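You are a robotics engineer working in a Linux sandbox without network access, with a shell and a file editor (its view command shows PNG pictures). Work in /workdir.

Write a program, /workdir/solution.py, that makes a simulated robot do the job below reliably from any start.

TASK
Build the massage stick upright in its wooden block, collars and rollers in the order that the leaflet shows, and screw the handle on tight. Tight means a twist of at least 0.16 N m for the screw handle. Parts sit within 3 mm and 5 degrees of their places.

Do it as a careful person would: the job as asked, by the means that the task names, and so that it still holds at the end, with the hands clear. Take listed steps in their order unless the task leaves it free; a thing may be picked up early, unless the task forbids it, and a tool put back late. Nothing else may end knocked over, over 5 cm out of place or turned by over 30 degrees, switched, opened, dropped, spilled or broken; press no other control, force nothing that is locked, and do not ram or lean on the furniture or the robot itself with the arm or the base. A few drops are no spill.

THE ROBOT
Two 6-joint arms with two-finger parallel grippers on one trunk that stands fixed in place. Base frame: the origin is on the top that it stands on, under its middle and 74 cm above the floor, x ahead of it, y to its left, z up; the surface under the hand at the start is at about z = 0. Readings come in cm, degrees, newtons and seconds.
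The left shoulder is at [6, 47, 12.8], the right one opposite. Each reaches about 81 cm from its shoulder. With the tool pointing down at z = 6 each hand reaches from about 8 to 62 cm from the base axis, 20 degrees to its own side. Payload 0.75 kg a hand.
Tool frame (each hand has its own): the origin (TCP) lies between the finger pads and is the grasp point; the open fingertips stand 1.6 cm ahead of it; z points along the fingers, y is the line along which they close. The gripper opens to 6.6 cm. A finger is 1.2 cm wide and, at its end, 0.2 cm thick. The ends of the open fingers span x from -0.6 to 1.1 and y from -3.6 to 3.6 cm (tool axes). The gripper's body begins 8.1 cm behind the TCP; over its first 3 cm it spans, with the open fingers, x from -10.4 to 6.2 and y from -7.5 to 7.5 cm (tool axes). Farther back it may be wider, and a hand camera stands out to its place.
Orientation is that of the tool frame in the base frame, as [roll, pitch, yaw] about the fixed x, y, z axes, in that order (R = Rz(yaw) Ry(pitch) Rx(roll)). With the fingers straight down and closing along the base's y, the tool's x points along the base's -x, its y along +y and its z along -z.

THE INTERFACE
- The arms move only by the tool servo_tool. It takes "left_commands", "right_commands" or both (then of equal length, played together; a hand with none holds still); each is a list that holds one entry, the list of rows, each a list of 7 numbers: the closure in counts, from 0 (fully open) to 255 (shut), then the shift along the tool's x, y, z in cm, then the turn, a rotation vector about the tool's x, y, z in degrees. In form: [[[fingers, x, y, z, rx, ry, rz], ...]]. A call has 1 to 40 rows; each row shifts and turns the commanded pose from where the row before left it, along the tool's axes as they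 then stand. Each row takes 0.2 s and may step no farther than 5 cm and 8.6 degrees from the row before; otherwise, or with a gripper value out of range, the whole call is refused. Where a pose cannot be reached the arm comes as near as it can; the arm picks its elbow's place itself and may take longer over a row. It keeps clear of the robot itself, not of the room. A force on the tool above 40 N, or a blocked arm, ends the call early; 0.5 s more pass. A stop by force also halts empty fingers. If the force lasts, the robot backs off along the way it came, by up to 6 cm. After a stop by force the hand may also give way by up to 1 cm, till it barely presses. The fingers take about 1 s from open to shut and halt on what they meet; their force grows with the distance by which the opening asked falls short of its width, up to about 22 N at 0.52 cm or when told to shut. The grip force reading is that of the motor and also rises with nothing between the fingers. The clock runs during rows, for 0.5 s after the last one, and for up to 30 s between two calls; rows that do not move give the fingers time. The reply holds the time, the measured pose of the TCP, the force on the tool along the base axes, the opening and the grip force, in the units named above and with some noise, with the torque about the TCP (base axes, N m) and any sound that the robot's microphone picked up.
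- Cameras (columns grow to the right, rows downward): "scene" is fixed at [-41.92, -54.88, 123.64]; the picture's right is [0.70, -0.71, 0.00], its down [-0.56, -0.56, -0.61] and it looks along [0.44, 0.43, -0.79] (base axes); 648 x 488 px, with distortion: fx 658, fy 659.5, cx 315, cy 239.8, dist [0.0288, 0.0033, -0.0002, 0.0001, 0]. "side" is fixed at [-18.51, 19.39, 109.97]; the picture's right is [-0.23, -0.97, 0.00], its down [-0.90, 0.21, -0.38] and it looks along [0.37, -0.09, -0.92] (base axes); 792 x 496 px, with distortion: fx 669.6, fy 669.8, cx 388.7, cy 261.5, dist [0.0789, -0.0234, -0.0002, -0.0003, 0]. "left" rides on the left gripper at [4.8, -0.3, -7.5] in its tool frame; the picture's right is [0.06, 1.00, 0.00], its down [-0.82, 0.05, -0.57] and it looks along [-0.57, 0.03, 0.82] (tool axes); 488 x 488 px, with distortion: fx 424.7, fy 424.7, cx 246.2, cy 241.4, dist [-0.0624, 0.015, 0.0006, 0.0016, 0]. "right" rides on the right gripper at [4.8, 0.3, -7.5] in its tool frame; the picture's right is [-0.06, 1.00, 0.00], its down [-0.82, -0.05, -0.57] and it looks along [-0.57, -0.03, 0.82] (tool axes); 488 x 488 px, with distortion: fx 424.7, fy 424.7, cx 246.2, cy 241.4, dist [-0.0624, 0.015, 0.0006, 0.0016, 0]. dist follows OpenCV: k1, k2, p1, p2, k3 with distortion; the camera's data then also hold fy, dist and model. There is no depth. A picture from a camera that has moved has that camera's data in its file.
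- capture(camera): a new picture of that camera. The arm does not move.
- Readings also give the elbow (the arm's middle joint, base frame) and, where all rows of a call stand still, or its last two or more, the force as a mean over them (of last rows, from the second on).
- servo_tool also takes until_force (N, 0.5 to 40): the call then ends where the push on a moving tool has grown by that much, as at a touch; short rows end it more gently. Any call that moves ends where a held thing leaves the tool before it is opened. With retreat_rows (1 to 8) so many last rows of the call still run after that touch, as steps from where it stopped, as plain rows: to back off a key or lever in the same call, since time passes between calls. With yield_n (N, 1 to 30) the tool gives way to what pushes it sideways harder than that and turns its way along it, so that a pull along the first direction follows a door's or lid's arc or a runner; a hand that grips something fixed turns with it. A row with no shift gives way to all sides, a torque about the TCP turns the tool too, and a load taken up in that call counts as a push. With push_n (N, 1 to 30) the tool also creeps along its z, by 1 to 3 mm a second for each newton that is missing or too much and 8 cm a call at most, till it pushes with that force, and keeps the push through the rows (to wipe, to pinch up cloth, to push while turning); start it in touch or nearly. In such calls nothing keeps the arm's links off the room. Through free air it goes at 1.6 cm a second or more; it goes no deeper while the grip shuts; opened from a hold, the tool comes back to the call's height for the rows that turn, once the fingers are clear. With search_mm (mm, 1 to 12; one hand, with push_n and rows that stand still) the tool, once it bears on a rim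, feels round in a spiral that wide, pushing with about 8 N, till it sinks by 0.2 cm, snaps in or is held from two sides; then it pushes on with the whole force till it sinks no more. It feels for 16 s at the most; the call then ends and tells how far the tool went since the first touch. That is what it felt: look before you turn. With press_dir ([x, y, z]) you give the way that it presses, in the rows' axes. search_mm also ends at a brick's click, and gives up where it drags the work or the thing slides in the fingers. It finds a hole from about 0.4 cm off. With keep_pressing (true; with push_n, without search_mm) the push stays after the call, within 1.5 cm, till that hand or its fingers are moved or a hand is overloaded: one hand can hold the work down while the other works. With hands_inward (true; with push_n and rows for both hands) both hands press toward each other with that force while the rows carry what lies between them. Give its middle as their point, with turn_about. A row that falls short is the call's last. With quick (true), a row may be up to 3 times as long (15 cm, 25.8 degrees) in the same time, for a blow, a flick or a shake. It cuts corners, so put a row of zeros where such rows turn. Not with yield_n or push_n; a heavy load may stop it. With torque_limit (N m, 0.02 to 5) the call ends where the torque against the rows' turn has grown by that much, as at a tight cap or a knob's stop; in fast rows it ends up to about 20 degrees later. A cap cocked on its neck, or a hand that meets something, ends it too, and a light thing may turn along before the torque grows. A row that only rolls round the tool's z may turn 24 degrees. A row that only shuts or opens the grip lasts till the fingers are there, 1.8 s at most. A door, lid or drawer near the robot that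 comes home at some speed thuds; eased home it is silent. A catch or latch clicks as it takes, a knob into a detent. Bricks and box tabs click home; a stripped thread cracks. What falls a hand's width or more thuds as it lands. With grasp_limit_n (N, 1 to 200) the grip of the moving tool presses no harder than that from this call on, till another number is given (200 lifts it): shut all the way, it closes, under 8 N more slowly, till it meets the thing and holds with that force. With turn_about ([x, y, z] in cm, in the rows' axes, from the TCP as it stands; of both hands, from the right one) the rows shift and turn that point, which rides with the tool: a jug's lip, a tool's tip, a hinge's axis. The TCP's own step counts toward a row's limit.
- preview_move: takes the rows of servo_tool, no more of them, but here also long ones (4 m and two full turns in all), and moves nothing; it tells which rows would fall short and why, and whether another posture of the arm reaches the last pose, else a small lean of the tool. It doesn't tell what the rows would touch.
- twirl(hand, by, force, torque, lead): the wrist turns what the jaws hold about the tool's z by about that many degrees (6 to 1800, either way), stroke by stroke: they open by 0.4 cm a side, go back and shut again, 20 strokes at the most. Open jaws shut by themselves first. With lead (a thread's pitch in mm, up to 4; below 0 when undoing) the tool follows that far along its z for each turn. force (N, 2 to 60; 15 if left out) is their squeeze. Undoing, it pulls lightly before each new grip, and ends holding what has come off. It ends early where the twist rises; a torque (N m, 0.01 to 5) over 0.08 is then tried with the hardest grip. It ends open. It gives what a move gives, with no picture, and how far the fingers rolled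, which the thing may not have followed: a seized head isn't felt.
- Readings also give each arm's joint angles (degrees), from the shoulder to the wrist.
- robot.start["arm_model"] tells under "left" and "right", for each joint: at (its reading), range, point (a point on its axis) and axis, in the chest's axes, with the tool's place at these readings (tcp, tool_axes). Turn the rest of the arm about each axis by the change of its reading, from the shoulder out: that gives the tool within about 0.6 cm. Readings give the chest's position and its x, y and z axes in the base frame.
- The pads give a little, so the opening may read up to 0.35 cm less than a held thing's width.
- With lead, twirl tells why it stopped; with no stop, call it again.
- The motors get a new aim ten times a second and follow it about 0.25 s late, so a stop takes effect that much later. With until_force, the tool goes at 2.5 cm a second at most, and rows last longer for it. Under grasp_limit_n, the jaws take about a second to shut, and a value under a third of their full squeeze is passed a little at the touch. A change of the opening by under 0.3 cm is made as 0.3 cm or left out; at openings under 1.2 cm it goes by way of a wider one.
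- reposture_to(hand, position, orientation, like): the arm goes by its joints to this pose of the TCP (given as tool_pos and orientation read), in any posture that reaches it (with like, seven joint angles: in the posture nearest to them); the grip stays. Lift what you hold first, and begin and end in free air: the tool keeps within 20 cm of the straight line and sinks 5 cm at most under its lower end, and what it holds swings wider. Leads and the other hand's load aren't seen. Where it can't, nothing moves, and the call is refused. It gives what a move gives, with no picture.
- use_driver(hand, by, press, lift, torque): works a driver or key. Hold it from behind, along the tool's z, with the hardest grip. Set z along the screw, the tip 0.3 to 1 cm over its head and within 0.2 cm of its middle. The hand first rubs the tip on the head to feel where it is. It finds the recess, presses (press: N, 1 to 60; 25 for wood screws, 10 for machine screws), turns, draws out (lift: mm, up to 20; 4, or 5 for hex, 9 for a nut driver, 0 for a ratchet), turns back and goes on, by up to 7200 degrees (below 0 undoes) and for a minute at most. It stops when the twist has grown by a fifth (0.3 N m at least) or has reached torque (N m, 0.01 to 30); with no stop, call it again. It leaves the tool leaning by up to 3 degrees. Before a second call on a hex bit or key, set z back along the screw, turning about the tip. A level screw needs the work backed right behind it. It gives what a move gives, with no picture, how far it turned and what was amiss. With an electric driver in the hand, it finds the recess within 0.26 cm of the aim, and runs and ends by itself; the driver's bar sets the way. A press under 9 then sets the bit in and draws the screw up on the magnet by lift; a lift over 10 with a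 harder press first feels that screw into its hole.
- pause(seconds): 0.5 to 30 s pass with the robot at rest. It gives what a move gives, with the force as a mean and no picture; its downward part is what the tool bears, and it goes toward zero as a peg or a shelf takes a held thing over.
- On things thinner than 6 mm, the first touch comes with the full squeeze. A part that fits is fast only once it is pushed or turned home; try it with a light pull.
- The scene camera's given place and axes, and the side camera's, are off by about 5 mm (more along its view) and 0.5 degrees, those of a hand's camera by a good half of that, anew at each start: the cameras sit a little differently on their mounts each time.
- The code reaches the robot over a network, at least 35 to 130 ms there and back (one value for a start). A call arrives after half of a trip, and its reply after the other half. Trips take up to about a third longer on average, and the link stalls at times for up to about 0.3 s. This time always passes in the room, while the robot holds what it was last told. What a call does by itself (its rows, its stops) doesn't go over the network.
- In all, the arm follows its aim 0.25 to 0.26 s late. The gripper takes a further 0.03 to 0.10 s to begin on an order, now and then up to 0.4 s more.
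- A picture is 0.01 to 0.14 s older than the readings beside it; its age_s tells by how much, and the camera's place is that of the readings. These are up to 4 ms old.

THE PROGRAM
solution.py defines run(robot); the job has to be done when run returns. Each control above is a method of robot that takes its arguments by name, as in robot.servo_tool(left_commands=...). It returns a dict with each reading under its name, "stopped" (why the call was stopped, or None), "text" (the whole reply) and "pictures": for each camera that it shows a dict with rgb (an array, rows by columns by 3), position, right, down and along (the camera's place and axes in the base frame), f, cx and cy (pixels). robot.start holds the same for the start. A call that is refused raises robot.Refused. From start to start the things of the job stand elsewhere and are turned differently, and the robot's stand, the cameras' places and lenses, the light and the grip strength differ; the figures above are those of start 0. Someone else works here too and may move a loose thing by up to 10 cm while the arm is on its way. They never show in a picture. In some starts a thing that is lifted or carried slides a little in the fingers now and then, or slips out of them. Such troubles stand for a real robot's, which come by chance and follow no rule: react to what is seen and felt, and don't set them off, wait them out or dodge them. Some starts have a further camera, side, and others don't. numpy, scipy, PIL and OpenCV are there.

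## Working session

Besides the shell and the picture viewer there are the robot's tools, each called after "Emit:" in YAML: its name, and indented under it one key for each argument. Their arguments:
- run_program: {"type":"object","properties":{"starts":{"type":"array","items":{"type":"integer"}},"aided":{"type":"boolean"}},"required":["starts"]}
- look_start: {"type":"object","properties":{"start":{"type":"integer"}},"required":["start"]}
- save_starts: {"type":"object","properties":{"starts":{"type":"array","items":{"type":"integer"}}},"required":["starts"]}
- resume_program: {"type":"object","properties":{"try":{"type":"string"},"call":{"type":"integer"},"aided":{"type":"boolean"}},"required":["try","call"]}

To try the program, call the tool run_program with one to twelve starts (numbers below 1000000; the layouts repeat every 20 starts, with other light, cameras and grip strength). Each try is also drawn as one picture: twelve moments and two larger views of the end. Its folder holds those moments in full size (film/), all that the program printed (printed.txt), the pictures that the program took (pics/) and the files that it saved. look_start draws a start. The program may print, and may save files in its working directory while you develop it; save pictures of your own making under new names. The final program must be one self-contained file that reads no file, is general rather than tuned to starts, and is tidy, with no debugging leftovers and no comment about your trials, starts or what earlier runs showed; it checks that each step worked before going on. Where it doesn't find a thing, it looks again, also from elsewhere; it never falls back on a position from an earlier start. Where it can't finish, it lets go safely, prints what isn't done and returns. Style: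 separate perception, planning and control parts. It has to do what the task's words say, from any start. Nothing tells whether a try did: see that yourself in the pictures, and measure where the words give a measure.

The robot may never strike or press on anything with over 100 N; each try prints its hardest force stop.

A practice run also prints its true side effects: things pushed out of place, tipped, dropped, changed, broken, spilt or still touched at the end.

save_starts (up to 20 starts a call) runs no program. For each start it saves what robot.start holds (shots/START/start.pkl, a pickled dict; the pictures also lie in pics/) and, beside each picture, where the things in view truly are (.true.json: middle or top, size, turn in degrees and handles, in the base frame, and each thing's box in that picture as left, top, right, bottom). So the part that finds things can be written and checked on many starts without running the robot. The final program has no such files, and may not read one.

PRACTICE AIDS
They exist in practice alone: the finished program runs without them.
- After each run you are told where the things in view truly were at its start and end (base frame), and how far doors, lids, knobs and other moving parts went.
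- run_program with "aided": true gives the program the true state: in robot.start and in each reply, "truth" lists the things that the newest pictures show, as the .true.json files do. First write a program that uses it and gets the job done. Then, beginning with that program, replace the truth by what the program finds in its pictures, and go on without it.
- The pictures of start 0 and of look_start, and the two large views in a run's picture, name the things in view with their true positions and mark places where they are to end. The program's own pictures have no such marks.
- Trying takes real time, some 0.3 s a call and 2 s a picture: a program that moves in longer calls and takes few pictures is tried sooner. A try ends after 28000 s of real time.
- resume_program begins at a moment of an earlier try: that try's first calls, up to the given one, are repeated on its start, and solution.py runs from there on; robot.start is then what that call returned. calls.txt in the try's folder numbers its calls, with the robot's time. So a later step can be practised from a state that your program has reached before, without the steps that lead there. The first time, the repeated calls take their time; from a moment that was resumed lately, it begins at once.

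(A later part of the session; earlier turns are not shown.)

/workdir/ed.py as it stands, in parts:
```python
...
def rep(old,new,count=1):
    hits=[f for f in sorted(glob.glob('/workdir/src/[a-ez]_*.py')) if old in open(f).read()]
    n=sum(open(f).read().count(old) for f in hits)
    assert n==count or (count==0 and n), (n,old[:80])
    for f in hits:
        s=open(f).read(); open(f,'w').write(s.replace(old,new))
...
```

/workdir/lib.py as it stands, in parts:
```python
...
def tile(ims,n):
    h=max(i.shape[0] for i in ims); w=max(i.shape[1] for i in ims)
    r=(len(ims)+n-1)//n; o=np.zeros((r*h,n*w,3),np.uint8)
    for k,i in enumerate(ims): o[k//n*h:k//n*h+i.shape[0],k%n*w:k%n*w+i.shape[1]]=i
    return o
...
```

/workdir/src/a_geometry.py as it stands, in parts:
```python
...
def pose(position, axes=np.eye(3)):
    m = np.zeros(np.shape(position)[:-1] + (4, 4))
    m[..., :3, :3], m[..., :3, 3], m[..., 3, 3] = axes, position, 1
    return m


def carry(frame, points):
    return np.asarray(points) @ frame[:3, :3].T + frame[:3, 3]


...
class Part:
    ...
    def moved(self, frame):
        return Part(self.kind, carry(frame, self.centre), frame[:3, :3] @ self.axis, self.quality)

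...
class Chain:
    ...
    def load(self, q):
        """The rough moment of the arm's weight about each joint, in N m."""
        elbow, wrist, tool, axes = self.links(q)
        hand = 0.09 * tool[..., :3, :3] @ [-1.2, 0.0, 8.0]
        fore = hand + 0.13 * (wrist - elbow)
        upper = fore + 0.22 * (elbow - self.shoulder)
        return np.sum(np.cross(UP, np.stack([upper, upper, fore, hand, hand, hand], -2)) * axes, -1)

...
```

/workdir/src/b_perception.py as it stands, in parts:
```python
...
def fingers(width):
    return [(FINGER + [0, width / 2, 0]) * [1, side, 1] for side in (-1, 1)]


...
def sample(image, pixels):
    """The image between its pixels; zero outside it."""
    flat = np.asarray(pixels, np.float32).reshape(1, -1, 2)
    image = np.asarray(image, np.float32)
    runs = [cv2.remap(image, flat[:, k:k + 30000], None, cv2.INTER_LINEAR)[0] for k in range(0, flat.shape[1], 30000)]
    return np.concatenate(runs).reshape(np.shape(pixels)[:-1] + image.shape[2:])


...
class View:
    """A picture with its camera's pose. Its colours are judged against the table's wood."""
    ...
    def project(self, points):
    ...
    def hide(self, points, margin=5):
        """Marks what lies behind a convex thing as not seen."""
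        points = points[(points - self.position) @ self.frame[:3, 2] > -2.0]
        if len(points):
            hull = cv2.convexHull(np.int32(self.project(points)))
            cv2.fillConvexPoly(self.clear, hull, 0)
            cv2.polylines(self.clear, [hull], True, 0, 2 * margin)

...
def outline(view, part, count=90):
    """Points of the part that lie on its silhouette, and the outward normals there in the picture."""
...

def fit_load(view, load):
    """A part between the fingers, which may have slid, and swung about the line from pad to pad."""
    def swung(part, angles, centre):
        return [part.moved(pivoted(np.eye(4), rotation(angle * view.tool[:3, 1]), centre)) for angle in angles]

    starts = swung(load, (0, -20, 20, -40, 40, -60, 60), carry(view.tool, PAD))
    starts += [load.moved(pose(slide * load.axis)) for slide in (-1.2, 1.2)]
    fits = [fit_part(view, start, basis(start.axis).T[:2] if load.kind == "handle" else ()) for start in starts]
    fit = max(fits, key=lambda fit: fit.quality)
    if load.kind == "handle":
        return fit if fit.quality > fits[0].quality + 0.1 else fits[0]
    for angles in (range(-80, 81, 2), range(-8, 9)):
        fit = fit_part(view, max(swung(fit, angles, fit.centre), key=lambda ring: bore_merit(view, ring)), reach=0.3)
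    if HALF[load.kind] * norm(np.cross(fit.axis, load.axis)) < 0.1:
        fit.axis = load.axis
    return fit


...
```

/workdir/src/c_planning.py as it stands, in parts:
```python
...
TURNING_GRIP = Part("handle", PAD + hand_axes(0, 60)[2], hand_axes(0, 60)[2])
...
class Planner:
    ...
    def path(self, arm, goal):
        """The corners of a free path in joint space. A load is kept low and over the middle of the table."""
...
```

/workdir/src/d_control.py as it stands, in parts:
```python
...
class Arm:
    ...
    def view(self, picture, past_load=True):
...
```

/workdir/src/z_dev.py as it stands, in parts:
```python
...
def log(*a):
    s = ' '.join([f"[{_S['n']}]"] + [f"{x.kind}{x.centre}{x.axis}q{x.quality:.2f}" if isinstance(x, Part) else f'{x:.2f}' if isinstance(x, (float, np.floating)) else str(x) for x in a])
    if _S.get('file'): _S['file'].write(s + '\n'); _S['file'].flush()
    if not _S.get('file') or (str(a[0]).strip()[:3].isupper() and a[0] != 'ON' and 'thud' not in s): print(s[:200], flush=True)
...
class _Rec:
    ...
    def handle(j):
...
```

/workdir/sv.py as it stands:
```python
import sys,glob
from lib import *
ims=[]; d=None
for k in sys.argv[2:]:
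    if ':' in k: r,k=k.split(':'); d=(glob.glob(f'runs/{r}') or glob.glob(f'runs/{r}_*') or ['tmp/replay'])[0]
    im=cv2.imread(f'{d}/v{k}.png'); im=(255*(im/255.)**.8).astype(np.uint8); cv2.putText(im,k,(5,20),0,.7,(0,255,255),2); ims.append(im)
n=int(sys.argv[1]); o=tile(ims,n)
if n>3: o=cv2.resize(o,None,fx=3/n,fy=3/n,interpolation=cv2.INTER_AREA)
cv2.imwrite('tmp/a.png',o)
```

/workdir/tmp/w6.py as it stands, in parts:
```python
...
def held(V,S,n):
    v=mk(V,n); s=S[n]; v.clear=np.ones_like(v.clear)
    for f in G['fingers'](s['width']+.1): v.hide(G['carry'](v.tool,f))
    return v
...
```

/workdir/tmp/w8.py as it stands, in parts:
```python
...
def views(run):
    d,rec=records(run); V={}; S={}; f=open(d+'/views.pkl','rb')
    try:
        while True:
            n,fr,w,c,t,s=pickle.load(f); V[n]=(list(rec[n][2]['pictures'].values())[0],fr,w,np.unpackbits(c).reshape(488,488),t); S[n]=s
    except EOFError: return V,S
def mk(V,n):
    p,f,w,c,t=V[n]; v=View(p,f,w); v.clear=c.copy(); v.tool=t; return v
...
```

```bash
cd /workdir && python sv.py 3 022_start43:360 363 371 382 404 352 && cat tmp/y2.py && grep -h "load handle" runs/022_*/log.txt | cut -c1-170
```

```text
import sys,re; sys.path.insert(0,'/workdir/tmp')
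from w8 import *
D=pickle.load(open('tmp/handles.pkl','rb')); out=[]
old=View.contrast
def new(s,c): return np.minimum(s.cool,.2)-.5*np.clip(s.grey,.6,1.5) if c=='dark' else old(s,c)
for run,n,what,v,c,a,t in D:
    res=[]
    for k in range(3):
        View.contrast=new if k==2 else old
        w=mk({0:v},0); p=Part('handle',c,unit(a))
        if k: w.masks['dark']|=w.masks['plain']
        if what=='load': f=fit_load(w,TURNING_GRIP.moved(w.tool))
        else: f=fit_part(w,p.moved(pose([.2,.2,0])),UP if what=='pick' else basis(UP).T[:2])
        res.append(f"{f.centre-t['centre']} ti{np.degrees(np.arccos(f.axis[2]))-t['tilt']:.0f} q{f.quality:.2f}")
    print(run[-6:],n,what,' | '.join(res))
    if what=='load' and n%2: out+=[cv2.resize(w.rgb[:,:,::-1],(260,260)),cv2.resize(np.dstack([np.clip(400*(w.contrast('dark')+.7),0,255).astype(np.uint8)]*3),(260,260))]
cv2.imwrite('tmp/a.png',tile(out[:30],6))
[415]     load handle[ 1.29 -0.03  0.22][ 0.88  0.   -0.48]q0.96 was [ 1.2  -0.    0.11] err[-0.35 -0.3  -0.08] tilt 92
[417]     load handle[ 1.33 -0.03  0.2 ][ 0.88  0.01 -0.48]q0.96 was [ 1.29 -0.03  0.22] err[-0.19 -0.3  -0.09] tilt 7
[423]     load handle[ 1.3  -0.03  0.19][ 0.88  0.   -0.48]q1.00 was [ 1.33 -0.03  0.2 ] err[-0.21 -0.3  -0.1 ] tilt 1
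[436]     load handle[ 1.31 -0.03  0.15][ 0.88  0.   -0.48]q0.97 was [ 1.3  -0.03  0.19] err[-0.24 -0.25 -0.07] tilt 1
[438]     load handle[ 1.31 -0.02  0.12][ 0.88  0.   -0.48]q0.91 was [ 1.31 -0.03  0.15] err[-0.19 -0.39 -0.02] tilt 7
[444]     load handle[ 1.29 -0.03  0.13][ 0.88  0.   -0.48]q0.92 was [ 1.31 -0.02  0.12] err[-0.19 -0.35 -0.13] tilt 2
[360]     load handle[ 2.49 -0.   -0.51][ 0.89  0.   -0.46]q0.99 was [ 1.4  -0.    0.07] err[-1.42 -0.45 -0.06] tilt 91
[363]     load handle[ 2.47  0.02 -0.44][ 0.89 -0.01 -0.46]q0.91 was [ 2.49 -0.   -0.51] err[-0.51  0.26  1.13] tilt 7
[371]     load handle[ 2.4   0.01 -0.51][ 0.91  0.01 -0.42]q0.86 was [ 2.47  0.02 -0.44] err[-0.32  0.07  1.13] tilt 1
[384]     load handle[ 2.42 -0.   -0.48][ 0.91  0.01 -0.41]q0.89 was [ 2.4   0.01 -0.51] err[-0.32  0.13  1.15] tilt 2
[386]     load handle[ 2.46 -0.02 -0.52][ 0.91  0.02 -0.41]q0.71 was [ 2.42 -0.   -0.48] err[-0.45  0.13  1.15] tilt 7
[391]     load handle[ 2.57 -0.09 -0.86][ 0.89  0.01 -0.45]q0.91 was [ 2.46 -0.02 -0.52] err[-0.04 -0.09  1.41] tilt 4
[509]     load handle[ 1.37 -0.01  0.44][ 0.89 -0.01 -0.46]q0.96 was [ 1.34 -0.    0.65] err[-0.59  0.27  0.08] tilt 91
[512]     load handle[ 1.33 -0.01  0.52][ 0.89 -0.01 -0.46]q0.86 was [ 1.37 -0.01  0.44] err[-0.46  0.19 -0.1 ] tilt 8
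[516]     load handle[ 1.32 -0.    0.52][ 0.89 -0.01 -0.46]q0.91 was [ 1.33 -0.01  0.52] err[-0.4   0.15 -0.15] tilt 0
[365]     load handle[ 1.26 -0.04  0.67][ 0.87  0.01 -0.5 ]q0.75 was [ 1.22 -0.    0.65] err[-0.55  0.1  -0.  ] tilt 93
[368]     load handle[ 1.17 -0.04  0.64][ 0.89  0.   -0.46]q0.96 was [ 1.26 -0.04  0.67] err[ 0.35  0.08 -0.26] tilt 8
[375]     load handle[ 1.17 -0.04  0.64][ 0.89  0.   -0.46]q0.94 was [ 1.17 -0.04  0.64] err[ 0.19 -0.03 -0.19] tilt 1
[435]     load handle[ 1.16 -0.02  0.23][ 0.87  0.   -0.49]q0.96 was [1.15 0.   0.12] err[-0.56  0.13 -0.14] tilt 93
[438]     load handle[ 1.08 -0.02  0.18][ 0.89  0.   -0.46]q0.96 was [ 1.16 -0.02  0.23] err[-0.46  0.2  -0.23] tilt 8
[446]     load handle[ 1.06 -0.02  0.21][ 0.88  0.   -0.47]q0.90 was [ 1.08 -0.02  0.18] err[-0.46  0.27 -0.24] tilt 2
[483]     load handle[1.24 0.   0.34][ 0.87 -0.   -0.5 ]q0.92 was [ 1.18 -0.    0.1 ] err[ 0.28 -0.17 -0.17] tilt 94
[486]     load handle[1.18 0.03 0.33][ 0.88 -0.   -0.47]q0.93 was [1.24 0.   0.34] err[ 0.34 -0.07 -0.2 ] tilt 8
[492]     load handle[1.18 0.03 0.32][ 0.88 -0.   -0.47]q0.94 was [1.18 0.03 0.33] err[ 0.4  -0.15 -0.19] tilt 1
[505]     load handle[1.18 0.03 0.32][ 0.88 -0.   -0.47]q0.95 was [1.18 0.03 0.32] err[ 0.37 -0.13 -0.21] tilt 1
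[507]     load handle[1.17 0.03 0.34][ 0.88 -0.   -0.47]q0.93 was [1.18 0.03 0.32] err[ 0.37 -0.12 -0.21] tilt 7
[514]     load handle[1.17 0.03 0.34][ 0.88 -0.   -0.47]q0.89 was [1.17 0.03 0.34] err[ 0.34 -0.09 -0.25] tilt 1
```

View /workdir/tmp/a.png

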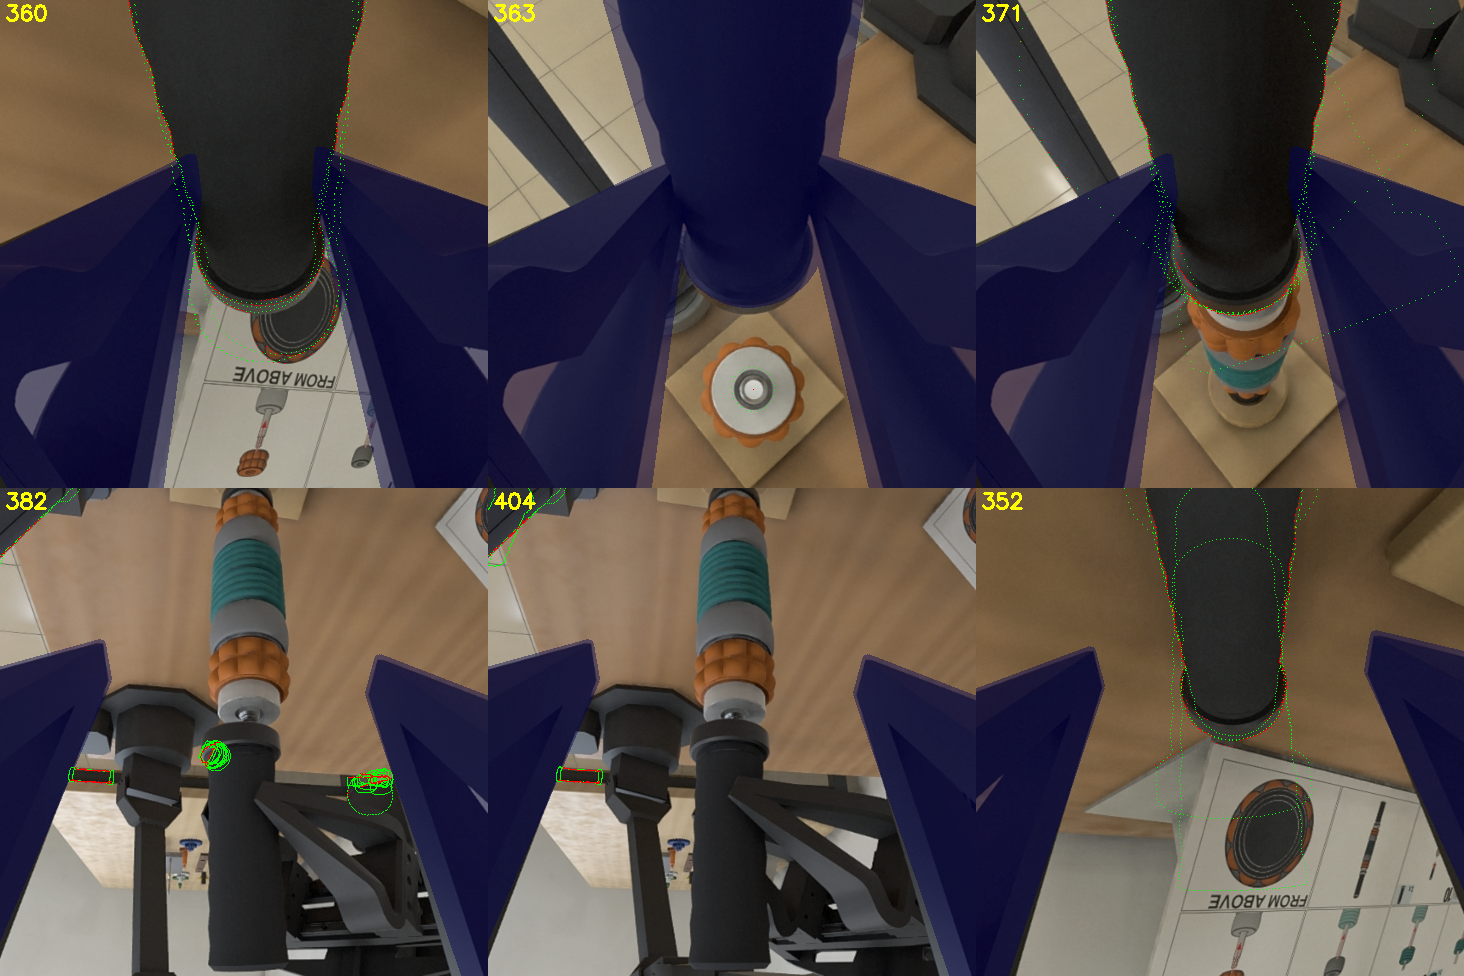

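```bash
cd /workdir && grep -l "search_mm" runs/*/solution.py | head; cat tmp/w8.py | head -40; grep -l handles.pkl tmp/*.py; grep -h "   GAP" runs/*/log.txt | cut -c1-120; ls runs | tr '\n' ' '
```

```text
import sys,pickle; sys.path.insert(0,'/workdir')
from replay import *
from lib import *
G=fresh(); globals().update({k:v for k,v in G.items() if not k.startswith('__') and k not in('run',)})
def views(run):
    d,rec=records(run); V={}; S={}; f=open(d+'/views.pkl','rb')
    try:
        while True:
            n,fr,w,c,t,s=pickle.load(f); V[n]=(list(rec[n][2]['pictures'].values())[0],fr,w,np.unpackbits(c).reshape(488,488),t); S[n]=s
    except EOFError: return V,S
def mk(V,n):
    p,f,w,c,t=V[n]; v=View(p,f,w); v.clear=c.copy(); v.tool=t; return v
def crops(V,ns,point,half=40,zoom=3):
    out=[]
    for n in ns:
        v=mk(V,n); p=v.project(np.array(point,float))
        if p.min()>half and p.max()<488-half and v.clear[int(p[1]),int(p[0])]:
            x,y=p.astype(int); c=cv2.resize(v.rgb[y-half:y+half,x-half:x+half,::-1],None,fx=zoom,fy=zoom,interpolation=cv2.INTER_CUBIC); cv2.putText(c,str(n),(3,15),0,.5,(0,255,255),1); out.append((n,c))
    return out
if __name__=='__main__':
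    V,S=views('018_start1005'); a=crops(V,[n for n in V if 151<n<230],(32.6,-25.7,2.1))[:6]
    V,S=views('018_start1006'); a+=crops(V,[n for n in V if 64<n<170],(27.3,15.2,2.1))[:6]
    cv2.imwrite('tmp/a.png',tile([c for _,c in a],6))
tmp/y1.py
tmp/y2.py
[355]    GAP 1.20 [([13.3, -0.3, 32.7], -45.0, 1)] [([13.5, 0.0, 14.6], -90.0, 0)]
[378]    GAP 1.05 [([13.5, -0.3, 32.2], -30.0, 0)] [([13.5, -0.2, 14.6], -90.0, 0)]
[419]    GAP 1.02 [([13.6, 10.0, 32.2], -52.0, 0)] [([13.5, 10.0, 14.6], -90.0, 0)]
[411]    GAP 2.02 [([13.4, 5.0, 32.2], -42.0, 0)] [([13.4, 4.9, 14.6], -90.0, 0)]
[438]    GAP 1.02 [([13.3, 4.7, 32.2], -33.0, 1)] [([13.4, 4.8, 14.6], -90.0, 0)]
[360]    GAP 1.15 [([13.5, -0.1, 32.2], -118.0, 0)] [([13.4, 0.0, 14.6], -90.0, 0)]
[386]    GAP 1.12 [([13.4, -0.2, 32.2], -38.0, 0)] [([13.4, -0.1, 14.6], -91.0, 0)]
[444]    GAP 0.12 [([13.6, 10.0, 32.2], 148.0, 0)] [([13.5, 10.0, 14.6], -91.0, 0)]
[434]    GAP 1.78 [13.35  4.6  28.12] [([13.7, 4.8, 32.9], -69.0, 1)]
[455]    GAP 0.95 [13.31  4.65 27.66] [([13.6, 4.9, 32.2], -81.0, 1)]
[382]    GAP 1.38 [13.03  0.12 29.07] [([13.2, 0.0, 32.7], -39.0, 3)]
[404]    GAP 1.08 [13.04  0.21 29.38] [([13.1, 0.3, 32.7], -24.0, 1)]
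[529]    GAP 0.88 [13.08 -0.   27.41] [([13.5, -0.2, 32.2], 147.0, 0)]
[388]    GAP 0.93 [13.79  9.95 27.36] [([13.6, 9.9, 32.2], -28.0, 1)]
[458]    GAP 0.88 [12.99 10.17 27.34] [([13.5, 10.1, 32.2], -42.0, 0)]
[503]    GAP 1.35 [13.81  4.91 27.81] [([13.5, 4.9, 32.7], -24.0, 1)]
[534]    GAP 0.88 [13.69  4.88 27.34] [([13.4, 4.9, 32.2], -20.0, 0)]
002_start8 003_start3 004_start3 005_start3 006_start3 007_start3 008_start3 009_start3 010_start3 011_start1 011_start12 011_start18 011_start6 012_start3 013_start3 014_start3 015_start3 015_start8 016_start20 016_start21 016_start22 016_start24 016_start25 016_start27 016_start28 016_start29 016_start30 016_start31 016_start33 016_start36 017_start20 017_start21 017_start22 017_start24 017_start25 017_start27 017_start29 017_start30 017_start31 017_start33 017_start36 017_start37 018_start1000 018_start1001 018_start1005 018_start1006 018_start1017 019_start0 020_start0 021_start0 021_start1005 021_start2002 021_start2015 021_start2016 022_start40 022_start43 022_start45 022_start49 022_start57 
```

```bash
cd /workdir && awk -F'[][]' '$2>=415 && $2<=456' runs/022_start40/log.txt | cut -c1-170;  awk -F'[][]' '$2>=486 && $2<=535' runs/022_start57/log.txt | cut -c1-170
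```

```text
[415]     load handle[ 1.29 -0.03  0.22][ 0.88  0.   -0.48]q0.96 was [ 1.2  -0.    0.11] err[-0.35 -0.3  -0.08] tilt 92
[416]     travel right [10.2   7.02 33.83] [ 69.  33.  44.  50.  80. 114.] miss [ 0.1   0.19 -0.03]
[417]     load handle[ 1.33 -0.03  0.2 ][ 0.88  0.01 -0.48]q0.96 was [ 1.29 -0.03  0.22] err[-0.19 -0.3  -0.09] tilt 7
[417]     stud [13.37  4.64 28.  ] [ 0.3  -0.25  0.  ] 0.72
[418]       settle [-0.15  0.07 -0.31] [ 0.2  -0.02  0.61  0.04 -0.33 -0.18]
[419]       creep [-0.1   0.16  0.  ] 1.49 lag 0.08 [2.8 4.1 1.8]
[420]       creep [-0.01  0.04  0.  ] 1.16 lag 0.25 [3.2 5.8 0.9]
[421]       creep [-0.06 -0.04  0.  ] 0.59 lag 0.19 [3.6 4.7 1.6]
[422]       creep [-0.08 -0.03  0.  ] -0.04 lag 0.06 [2.5 5.4 1.3]
[423]     load handle[ 1.3  -0.03  0.19][ 0.88  0.   -0.48]q1.00 was [ 1.33 -0.03  0.2 ] err[-0.21 -0.3  -0.1 ] tilt 1
[424]       creep [0.04 0.13 0.  ] 0.47 lag 0.02 [2.5 5.1 0.7]
[425]       creep [0.07 0.03 0.  ] 0.26 lag 0.11 [2.8 4.2 1.4]
[426]       creep [0.09 0.03 0.  ] 0.19 lag 0.34 [1.4 3.7 0.6]
[427]       creep [ 0.07 -0.01  0.  ] 0.06 lag 0.45 [ 1.2  1.4 -0.3]
[427]    over [([13.7, 4.9, 33.5], -70.0, 1)] [([13.5, 5.0, 14.6], -90.0, 0)]
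[428]       creep [ 0.09  0.   -0.  ] 2.08 lag 0.17 [1.8 2.2 1.1]
[429]       creep [ 0.11  0.09 -0.  ] 1.82 lag 0.16 [2.  2.3 0.8]
[430]       creep [ 0.08  0.1  -0.  ] 1.77 lag 0.36 [1.  1.  0.4]
[431]       creep [ 0.07  0.09 -0.  ] 1.62 lag 0.46 [1.  1.2 1.3]
[432]       creep [ 0.04  0.05 -0.  ] 1.62 lag 0.71 [1.5 1.1 1. ]
[433]     travel left [11.49 13.84 32.53] [-81.  -8.  84.   0.  78.   3.] miss [-0.22 -0.26  0.27]
[434]    GAP 1.78 [13.35  4.6  28.12] [([13.7, 4.8, 32.9], -69.0, 1)]
[434] SETBACK the handle did not go onto the stud
[436]     load handle[ 1.31 -0.03  0.15][ 0.88  0.   -0.48]q0.97 was [ 1.3  -0.03  0.19] err[-0.24 -0.25 -0.07] tilt 1
[437]     travel right [10.72  7.03 33.83] [ 70.  30.  49.  49.  75. 116.] miss [-0.05  0.19 -0.4 ]
[438]     load handle[ 1.31 -0.02  0.12][ 0.88  0.   -0.48]q0.91 was [ 1.31 -0.03  0.15] err[-0.19 -0.39 -0.02] tilt 7
[438]     stud [13.37  4.66 28.  ] [0.   0.03 0.  ] 0.77
[439]       settle [-0.2  -0.62  1.22] [-0.34 -1.28  0.06  0.74  0.73 -0.37]
[440]       settle [0.1  0.04 0.01] [-0.07  0.15 -0.25 -0.05  0.07  0.11]
[441]       creep [0.05 0.12 0.  ] 1.29 lag 0.20 [1.8 3.3 0.8]
[442]       creep [-0.    0.09  0.  ] 0.92 lag 0.34 [2.  2.5 1.3]
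[443]       creep [-0.05 -0.03  0.  ] 0.06 lag 0 [2.5 5.3 1.4]
[444]     load handle[ 1.29 -0.03  0.13][ 0.88  0.   -0.48]q0.92 was [ 1.31 -0.02  0.12] err[-0.19 -0.35 -0.13] tilt 2
[445]       creep [-0.17 -0.08  0.  ] 0.49 lag 0 [2.8 4.5 0.9]
[446]       creep [-0.16 -0.02  0.  ] 0.37 lag 0.18 [1.6 4.8 0.6]
[447]       creep [-0.    0.01  0.  ] -0.10 lag 0.01 [2.3 4.  1.2]
[447]    over [([13.7, 4.9, 33.3], -77.0, 1)] [([13.5, 5.0, 14.6], -90.0, 0)]
[448]       creep [ 0.05  0.01 -0.  ] 1.90 lag 0.15 [2.8 3.1 0.9]
[449]       creep [-0.03 -0.    0.  ] 1.43 lag 0 [ 2.6  5.4 -0.2]
[450]       creep [ 0.07  0.01 -0.  ] 1.24 lag 0.06 [1.8 4.2 0.3]
[451]       creep [0.02 0.07 0.  ] 1.17 lag 0.24 [2.5 4.6 1.1]
[452]       creep [ 0.01  0.01 -0.  ] 1.15 lag 0.47 [2.3 3.4 3.6]
[453]       creep [ 0.04  0.05 -0.  ] 1.15 lag 0.72 [0.4 1.7 2.3]
[454]     travel left [11.49 13.86 32.53] [-81.  -8.  84.   0.  78.   3.] miss [0.01 0.09 0.12]
[455]    GAP 0.95 [13.31  4.65 27.66] [([13.6, 4.9, 32.2], -81.0, 1)]
[486]     load handle[1.18 0.03 0.33][ 0.88 -0.   -0.47]q0.93 was [1.24 0.   0.34] err[ 0.34 -0.07 -0.2 ] tilt 8
[486]     stud [13.85  4.89 28.  ] [0.22 0.1  0.  ] 0.65
[487]       settle [ 0.05  0.1  -0.01] [-0.08  0.14  0.08  0.46 -0.2  -0.6 ]
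[488]       creep [0.15 0.16 0.  ] 1.12 lag 0.01 [3.3 5.3 1.1]
[489]       creep [0.08 0.   0.  ] 0.57 lag 0 [4.2 5.2 1.1]
[490]       creep [ 0.06 -0.03  0.  ] 0.16 lag 0.08 [2.8 4.1 0.9]
[491]       creep [-0.06 -0.03  0.  ] -0.08 lag 0.05 [3.  4.8 1.7]
[492]     load handle[1.18 0.03 0.32][ 0.88 -0.   -0.47]q0.94 was [1.18 0.03 0.33] err[ 0.4  -0.15 -0.19] tilt 1
[493]       creep [-0.11 -0.05  0.  ] 0.49 lag 0.07 [2.5 4.8 1. ]
[494]       creep [-0.09 -0.05  0.  ] 0.17 lag 0.04 [3.1 3.7 0.5]
[495]       creep [-0.11  0.02  0.  ] 0.01 lag 0.09 [2.9 4.9 0.7]
[496]       settle [ 0.04 -0.04  0.03] [-0.09  0.02 -0.02  0.13  0.14 -0.03]
[496]    over [([13.5, 5.0, 33.5], -25.0, 1)] [([13.5, 5.0, 14.6], -90.0, 0)]
[497]       creep [ 0.05  0.   -0.  ] 1.87 lag 0.04 [2.4 3.9 0.4]
[498]       creep [ 0.17  0.11 -0.  ] 1.31 lag 0 [3.5 4.2 0.9]
[499]       creep [ 0.14  0.12 -0.  ] 1.28 lag 0.23 [2.6 3.8 1. ]
[500]       creep [ 0.13  0.1  -0.  ] 1.29 lag 0.48 [1.  1.6 0.7]
[501]       creep [ 0.06  0.02 -0.  ] 1.31 lag 0.75 [0. 0. 0.]
[502]     travel left [10.58 14.46 32.72] [-86.  -9.  84.   7.  80. -12.] miss [-0.   -0.04  0.09]
[503]    GAP 1.35 [13.81  4.91 27.81] [([13.5, 4.9, 32.7], -24.0, 1)]
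[503] SETBACK the handle did not go onto the stud
[505]     load handle[1.18 0.03 0.32][ 0.88 -0.   -0.47]q0.95 was [1.18 0.03 0.32] err[ 0.37 -0.13 -0.21] tilt 1
[506]     travel right [10.93  6.57 34.67] [ 67.  41.  29.  54.  93. 112.] miss [-0.01 -0.01 -0.36]
[507]     load handle[1.17 0.03 0.34][ 0.88 -0.   -0.47]q0.93 was [1.18 0.03 0.32] err[ 0.37 -0.12 -0.21] tilt 7
[507]     stud [13.85  4.89 28.  ] [0. 0. 0.] 0.66
[508]       settle [-0.52 -0.31  1.26] [ 0.17 -1.02 -0.2   0.96  0.12  0.11]
[509]       settle [-0.16 -0.06  0.13] [ 0.17 -0.11 -0.2  -0.19  0.18 -0.11]
[510]       creep [-0.05  0.01  0.  ] 1.40 lag 0.43 [ 0.5  3.4 -0.4]
[511]       creep [ 0.07 -0.01  0.  ] 0.88 lag 0.41 [3.6 5.7 2.2]
[512]       creep [0.1  0.02 0.  ] 0.34 lag 0.36 [3.9 5.4 1.8]
[513]       creep [0.13 0.03 0.  ] -0.09 lag 0.31 [2.3 5.2 1. ]
[514]     load handle[1.17 0.03 0.34][ 0.88 -0.   -0.47]q0.89 was [1.17 0.03 0.34] err[ 0.34 -0.09 -0.25] tilt 1
[515]       creep [ 0.08 -0.    0.  ] 0.36 lag 0 [3.7 5.3 0.7]
[516]       creep [ 0.08 -0.    0.  ] 0.36 lag 0.30 [ 0.3  1.9 -0.5]
[517]       creep [0.03 0.1  0.  ] 0.34 lag 0.58 [1.5 4.  0.2]
[518]       creep [0.04 0.14 0.  ] 0.32 lag 0.86 [-0.4  0.4 -0.6]
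[519]       creep [0.05 0.16 0.  ] 0.20 lag 1.04 [1.3 1.8 0.9]
[520]       creep [0.08 0.17 0.  ] -0.06 lag 1.01 [1.6 2.3 1.2]
[521]       settle [0.08 0.17 0.03] [ 0.02  0.29 -0.51 -0.02 -0.15  0.32]
[522]       settle [-0.04 -0.01  0.11] [ 0.03  0.02 -0.22  0.04  0.12  0.26]
[523]       settle [-0.09 -0.11 -0.02] [ 0.02 -0.15  0.3   0.06  0.15 -0.15]
[524]       settle [-0.07 -0.12 -0.1 ] [ 0.03 -0.17  0.34 -0.17  0.14 -0.31]
[525]       settle [-0.03 -0.07 -0.09] [ 0.02 -0.15  0.32 -0.15 -0.01 -0.55]
[526]       settle [-0.06 -0.04  0.03] [ 0.03 -0.11  0.13  0.02  0.01  0.02]
[526]    over [([13.6, 5.0, 33.4], -20.0, 1)] [([13.5, 5.0, 14.6], -90.0, 0)]
[527]       creep [-0.06 -0.02  0.  ] 1.74 lag 0 [0.9 2.3 1.6]
[528]       creep [-0.01 -0.03  0.  ] 1.36 lag 0 [2.3 2.9 1.2]
[529]       creep [ 0.03 -0.1  -0.  ] 0.86 lag 0 [3.4 4.3 4.8]
[530]       creep [ 0.11 -0.1  -0.  ] 0.85 lag 0.24 [2.2 3.7 5.4]
[531]       creep [ 0.14 -0.05 -0.  ] 0.85 lag 0.48 [2.4 4.4 6.5]
[532]       creep [ 0.15  0.03 -0.  ] 0.84 lag 0.73 [-0.3  0.4  4.9]
[533]     travel left [10.58 14.46 32.72] [-86.  -9.  84.   7.  80. -12.] miss [0.01 0.06 0.07]
[534]    GAP 0.88 [13.69  4.88 27.34] [([13.4, 4.9, 32.2], -20.0, 0)]
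```

```bash
cd /workdir && cat tmp/y1.py; cat replay.py; cat > tmp/z1.py <<'EOF'
import sys,re,glob; sys.path.insert(0,'/workdir/tmp')
from w8 import *
D=[d for d in pickle.load(open('tmp/handles.pkl','rb')) if d[2]=='load']; have={d[0] for d in D}; print(have)
for run in sorted(glob.glob('runs/021_*')+glob.glob('runs/022_*')):
    L=[l for l in open(run+'/log.txt') if 'load handle' in l]
    if not L or run[5:] in have or run in have: continue
    V,S=views(run[5:])
    for l in L:
        n=int(l[1:l.index(']')]); t=[t for t in S[n]['truth'] if 'screw' in t['name']]
        if t and n in V:
            p,f,w,c,tool=V[n]; v=View(p,f,w)
            for fg in fingers(S[n]['width']+.1): v.hide(carry(tool,fg))
            D.append((run[5:],n,'load',(p,f,w,v.clear,tool),None,None,t[0]))
pickle.dump(D,open('tmp/held.pkl','wb')); print(len(D))
EOF
python tmp/z1.py
```

```text
import sys,re; sys.path.insert(0,'/workdir/tmp')
from w8 import *
import w4
D=[]
for run in ['015_start3','015_start8','017_start22','017_start30','017_start36','018_start1017','021_start1005','021_start2015','021_start2016']:
    V,S=w4.load(run) if run<'018' else views(run)
    for l in open(f'runs/{run}/log.txt'):
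        m=re.match(r'\[(\d+)\] +(load|pick|regrip) handle\[(.*?)\]\[(.*?)\]',l)
        if m and int(m[1]) in V:
            n=int(m[1]); 
            if m[2]=='regrip' and n%7: continue
            t=[t for t in S[n]['truth'] if 'screw' in t['name']]
            D.append((run,n,m[2],V[n],np.array(m[3].split(),float),np.array(m[4].split(),float),t and t[0]))
pickle.dump(D,open('tmp/handles.pkl','wb')); print(len(D))
import sys,glob,pickle,os
def records(run):
    d=(glob.glob(f'/workdir/runs/{run}') or glob.glob(f'/workdir/runs/{run}_*'))[0]; f=open(d+'/rec.pkl','rb'); out=[]
    try:
        while True: out.append(pickle.load(f))
    except EOFError: return d,out
class Done(BaseException): pass
class Fake:
    class Refused(Exception): pass
    def __init__(s,rec,upto): s.start=rec[0]; s.rec=rec; s.k=0; s.upto=upto
    def __getattr__(s,name):
        def call(**kw):
            s.k+=1
            if s.k>=len(s.rec) or s.k>s.upto: raise Done
            if s.rec[s.k][0]!=name: print('DIVERGED',s.k,name); raise Done
            return s.rec[s.k][2]
        return call
def replay(run,upto=10**9,own=True,quiet=True):
    """own: with the run's own program. Returns its globals; g['VIEWS'][n] are (picture, frame, wood, clear, tool)"""
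    d,rec=records(run); g={'__name__':'__main__'}
    exec(compile(open(d+'/solution.py' if own else '/workdir/solution.py').read(),'solution.py','exec'),g)
    os.makedirs('/workdir/tmp/replay',exist_ok=True); g['_S']['out']='/workdir/tmp/replay'
    if quiet: g['log']=lambda *a:None
    g['VIEWS']={}; sv=g['seen_view']
    def seen(v):
        n=g['_S']['ids'][id(v.rgb)]; g['VIEWS'][n]=(list(rec[n][2]['pictures'].values())[0],v.frame,[a for a in g['JOB'].arms if a.side==rec[n][1]['camera']][0].wood,v.clear,v.tool)
        if not quiet: sv(v)
    g['seen_view']=seen
    init=g['Job'].__init__
    def i2(s,r): g['JOB']=s; init(s,r)
    g['Job'].__init__=i2; g['REC']=rec
    try: g['run'](Fake(rec,upto))
    except Done: pass
    return g
def fresh():
    g={'__name__':'__main__'}; exec(compile(''.join(open(f).read() for f in sorted(glob.glob('/workdir/src/[a-ez]_*.py'))),'src','exec'),g); return g
def view(G,g,n):
    p,f,w,c,t=g['VIEWS'][n]; v=G['View'](p,f,w); v.clear=c; v.tool=t; return v
if __name__=='__main__': replay(sys.argv[1],int(sys.argv[2]) if len(sys.argv)>2 else 10**9,False,False)
{'015_start8', '015_start3', '017_start30', '021_start2016', '018_start1017', '021_start1005', '017_start22', '017_start36'}
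54
```

```bash
cd /workdir && cat > tmp/z2.py <<'EOF'
import sys,re; sys.path.insert(0,'/workdir/tmp')
from w8 import *
D=pickle.load(open('tmp/held.pkl','rb')); out=[]
for run,n,what,v,c,a,t in D:
    w=mk({0:v},0); f=fit_load(w,TURNING_GRIP.moved(w.tool)); e=(f.centre-t['centre'])@f.axis
    im=np.clip(255*(w.rgb[170:370,150:370,::-1]/255.)**.6,0,255).astype(np.uint8).copy()
    cv2.putText(im,f"{run[-4:]} {n} {e:.1f} q{f.quality:.2f}",(3,15),0,.5,(0,255,255),1); out.append(im)
cv2.imwrite('tmp/a.png',tile(out,8))
EOF
python tmp/z2.py
```

```text
(no output)
```

View /workdir/tmp/a.png

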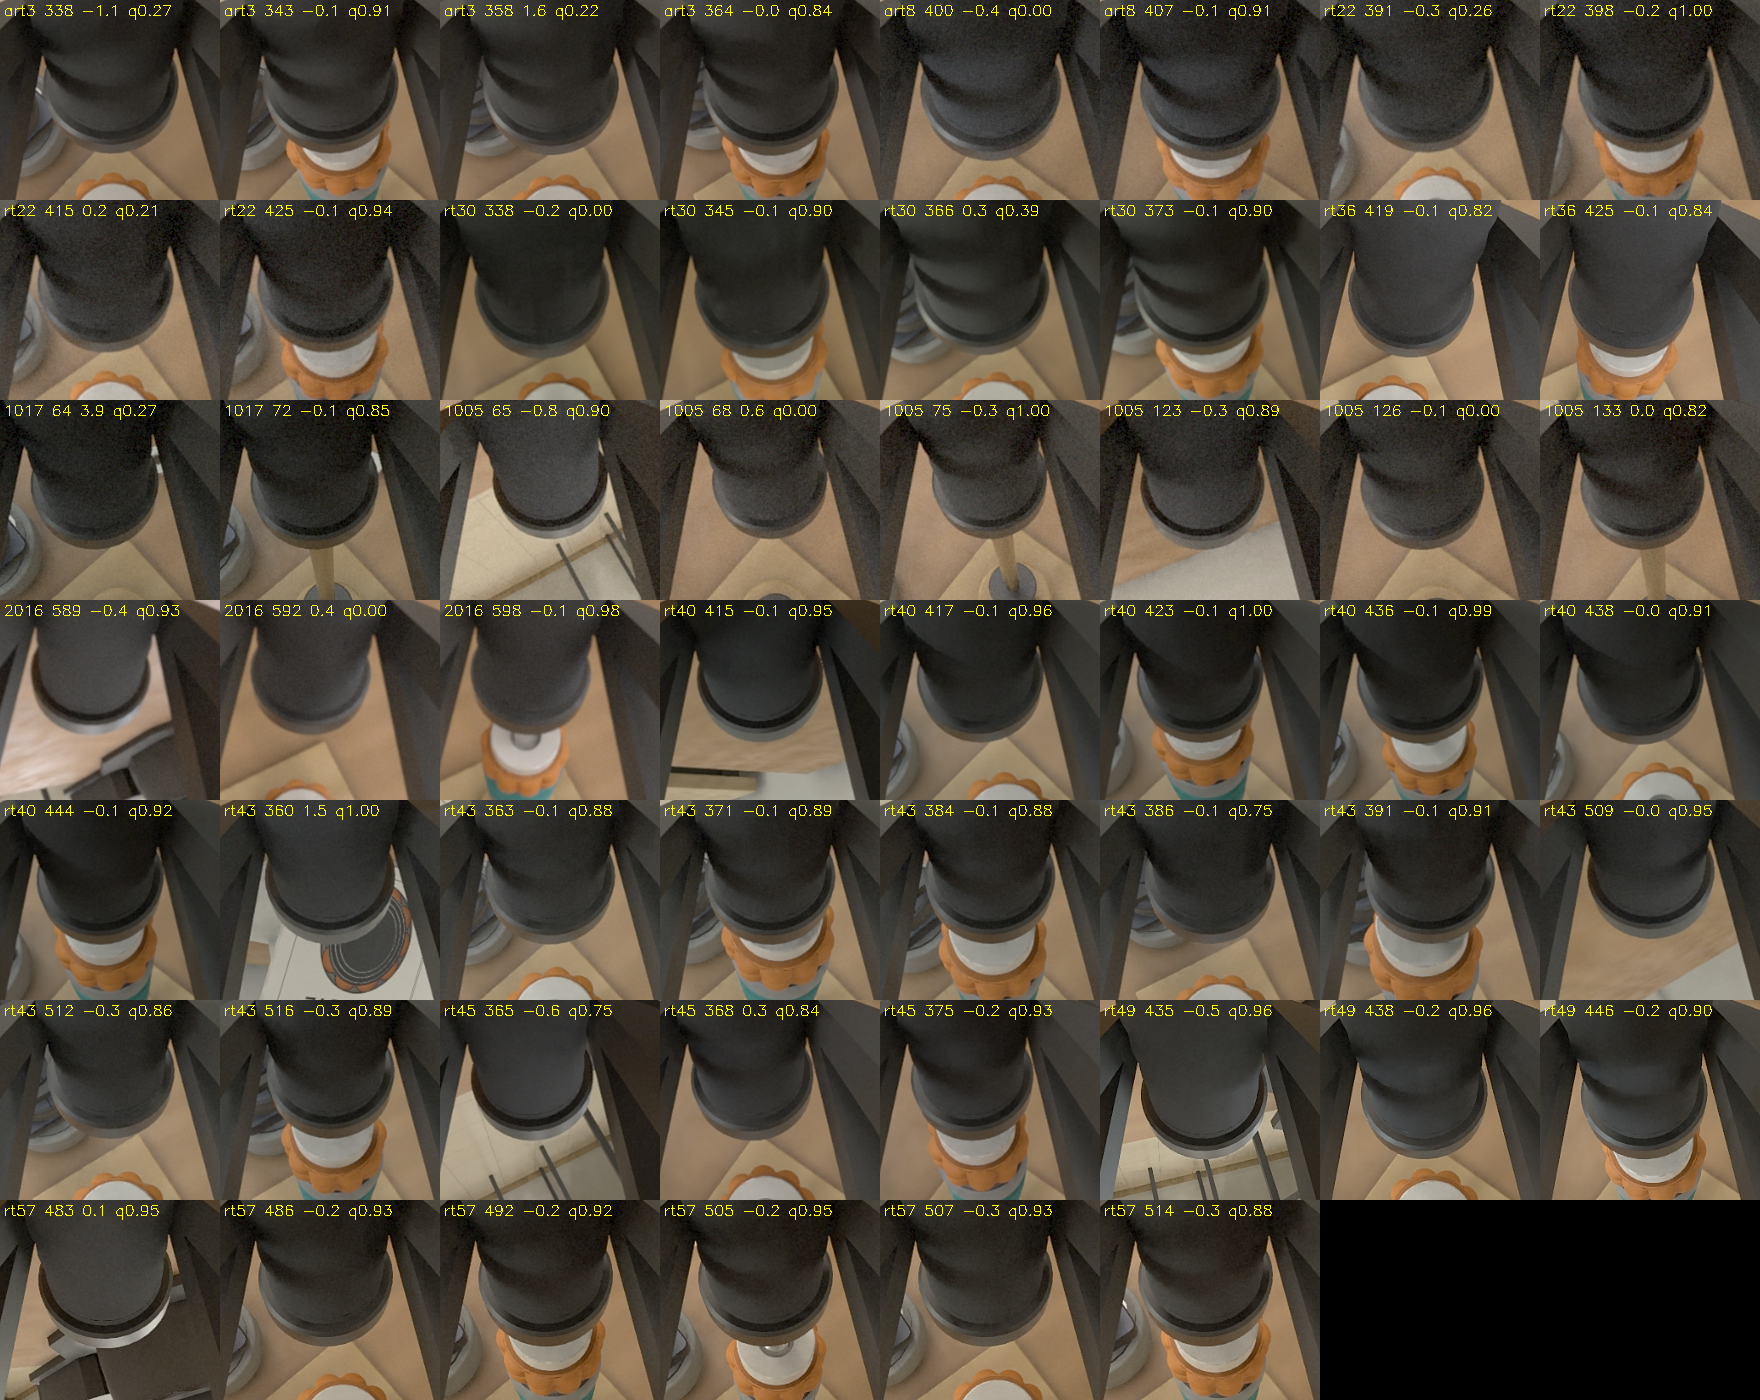

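```bash
cd /workdir && cat ed.py && python - <<'EOF'
from ed import *
rep('b', '''def fit_load(view, load):''', '''def mouth_merit(view, handle):
    """How well the rim of the handle's mouth borders on wood."""
    points, normals = outline(view, handle)
    rim = (points - handle.mouth) @ handle.axis < 0.3
    outer, inner = (sample(view.masks["wood"] & view.clear, view.project(points) + side * normals) for side in (4, -4))
    return np.sum((outer - inner) * rim) / max(rim.sum(), 1)


def fit_load(view, load):''')
rep('b', '''    fit = max(fits, key=lambda fit: fit.quality)
    if load.kind == "handle":
        return fit if fit.quality > fits[0].quality + 0.1 else fits[0]
''', '''    if load.kind == "handle":
        return max(fits, key=lambda fit: fit.quality * (1 + mouth_merit(view, fit) + 0.2 * (fit is fits[0])))
    fit = max(fits, key=lambda fit: fit.quality)
''')
EOF
cat > tmp/z3.py <<'EOF'
import sys,re; sys.path.insert(0,'/workdir/tmp')
from w8 import *
D=pickle.load(open('tmp/held.pkl','rb')); out=[]
for run,n,what,v,c,a,t in D:
    w=View(*v[:3]); w.tool=v[4]
    for fg in fingers(2.96): w.hide(carry(w.tool,fg))
    f0=fit_load(w,TURNING_GRIP.moved(w.tool)); r=[]
    for s in (0,-1.2,1.2,-.6,.6):
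        f=fit_load(w,f0.moved(pose(s*f0.axis))); r.append(f"{(f.centre-t['centre'])@f.axis:5.1f} q{f.quality:.2f} m{mouth_merit(w,f):.2f}")
    print(run[-6:],n,t['tilt'],' | '.join(r))
EOF
python tmp/z3.py
```

```text
import glob
def rep(old,new,count=1):
    hits=[f for f in sorted(glob.glob('/workdir/src/[a-ez]_*.py')) if old in open(f).read()]
    n=sum(open(f).read().count(old) for f in hits)
    assert n==count or (count==0 and n), (n,old[:80])
    for f in hits:
        s=open(f).read(); open(f,'w').write(s.replace(old,new))
def between(a,b,new):
    hits=[f for f in sorted(glob.glob('/workdir/src/[a-ez]_*.py')) if a in open(f).read()]
    assert len(hits)==1,(hits,a)
    s=open(hits[0]).read(); i=s.index(a); j=s.index(b,i+1) if b else len(s); open(hits[0],'w').write(s[:i]+new+s[j:])Traceback (most recent call last):
  File "<stdin>", line 2, in <module>
  File "/workdir/ed.py", line 5, in rep
    assert n==count or (count==0 and n), (n,old[:80])
           ^^^^^^^^^^^^^^^^^^^^^^^^^^^^
AssertionError: (537, 'b')
Traceback (most recent call last):
  File "/workdir/tmp/z3.py", line 9, in <module>
    f=fit_load(w,f0.moved(pose(s*f0.axis))); r.append(f"{(f.centre-t['centre'])@f.axis:5.1f} q{f.quality:.2f} m{mouth_merit(w,f):.2f}")
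                                                                                                                ^^^^^^^^^^^
NameError: name 'mouth_merit' is not defined. Did you mean: 'bore_merit'?
```

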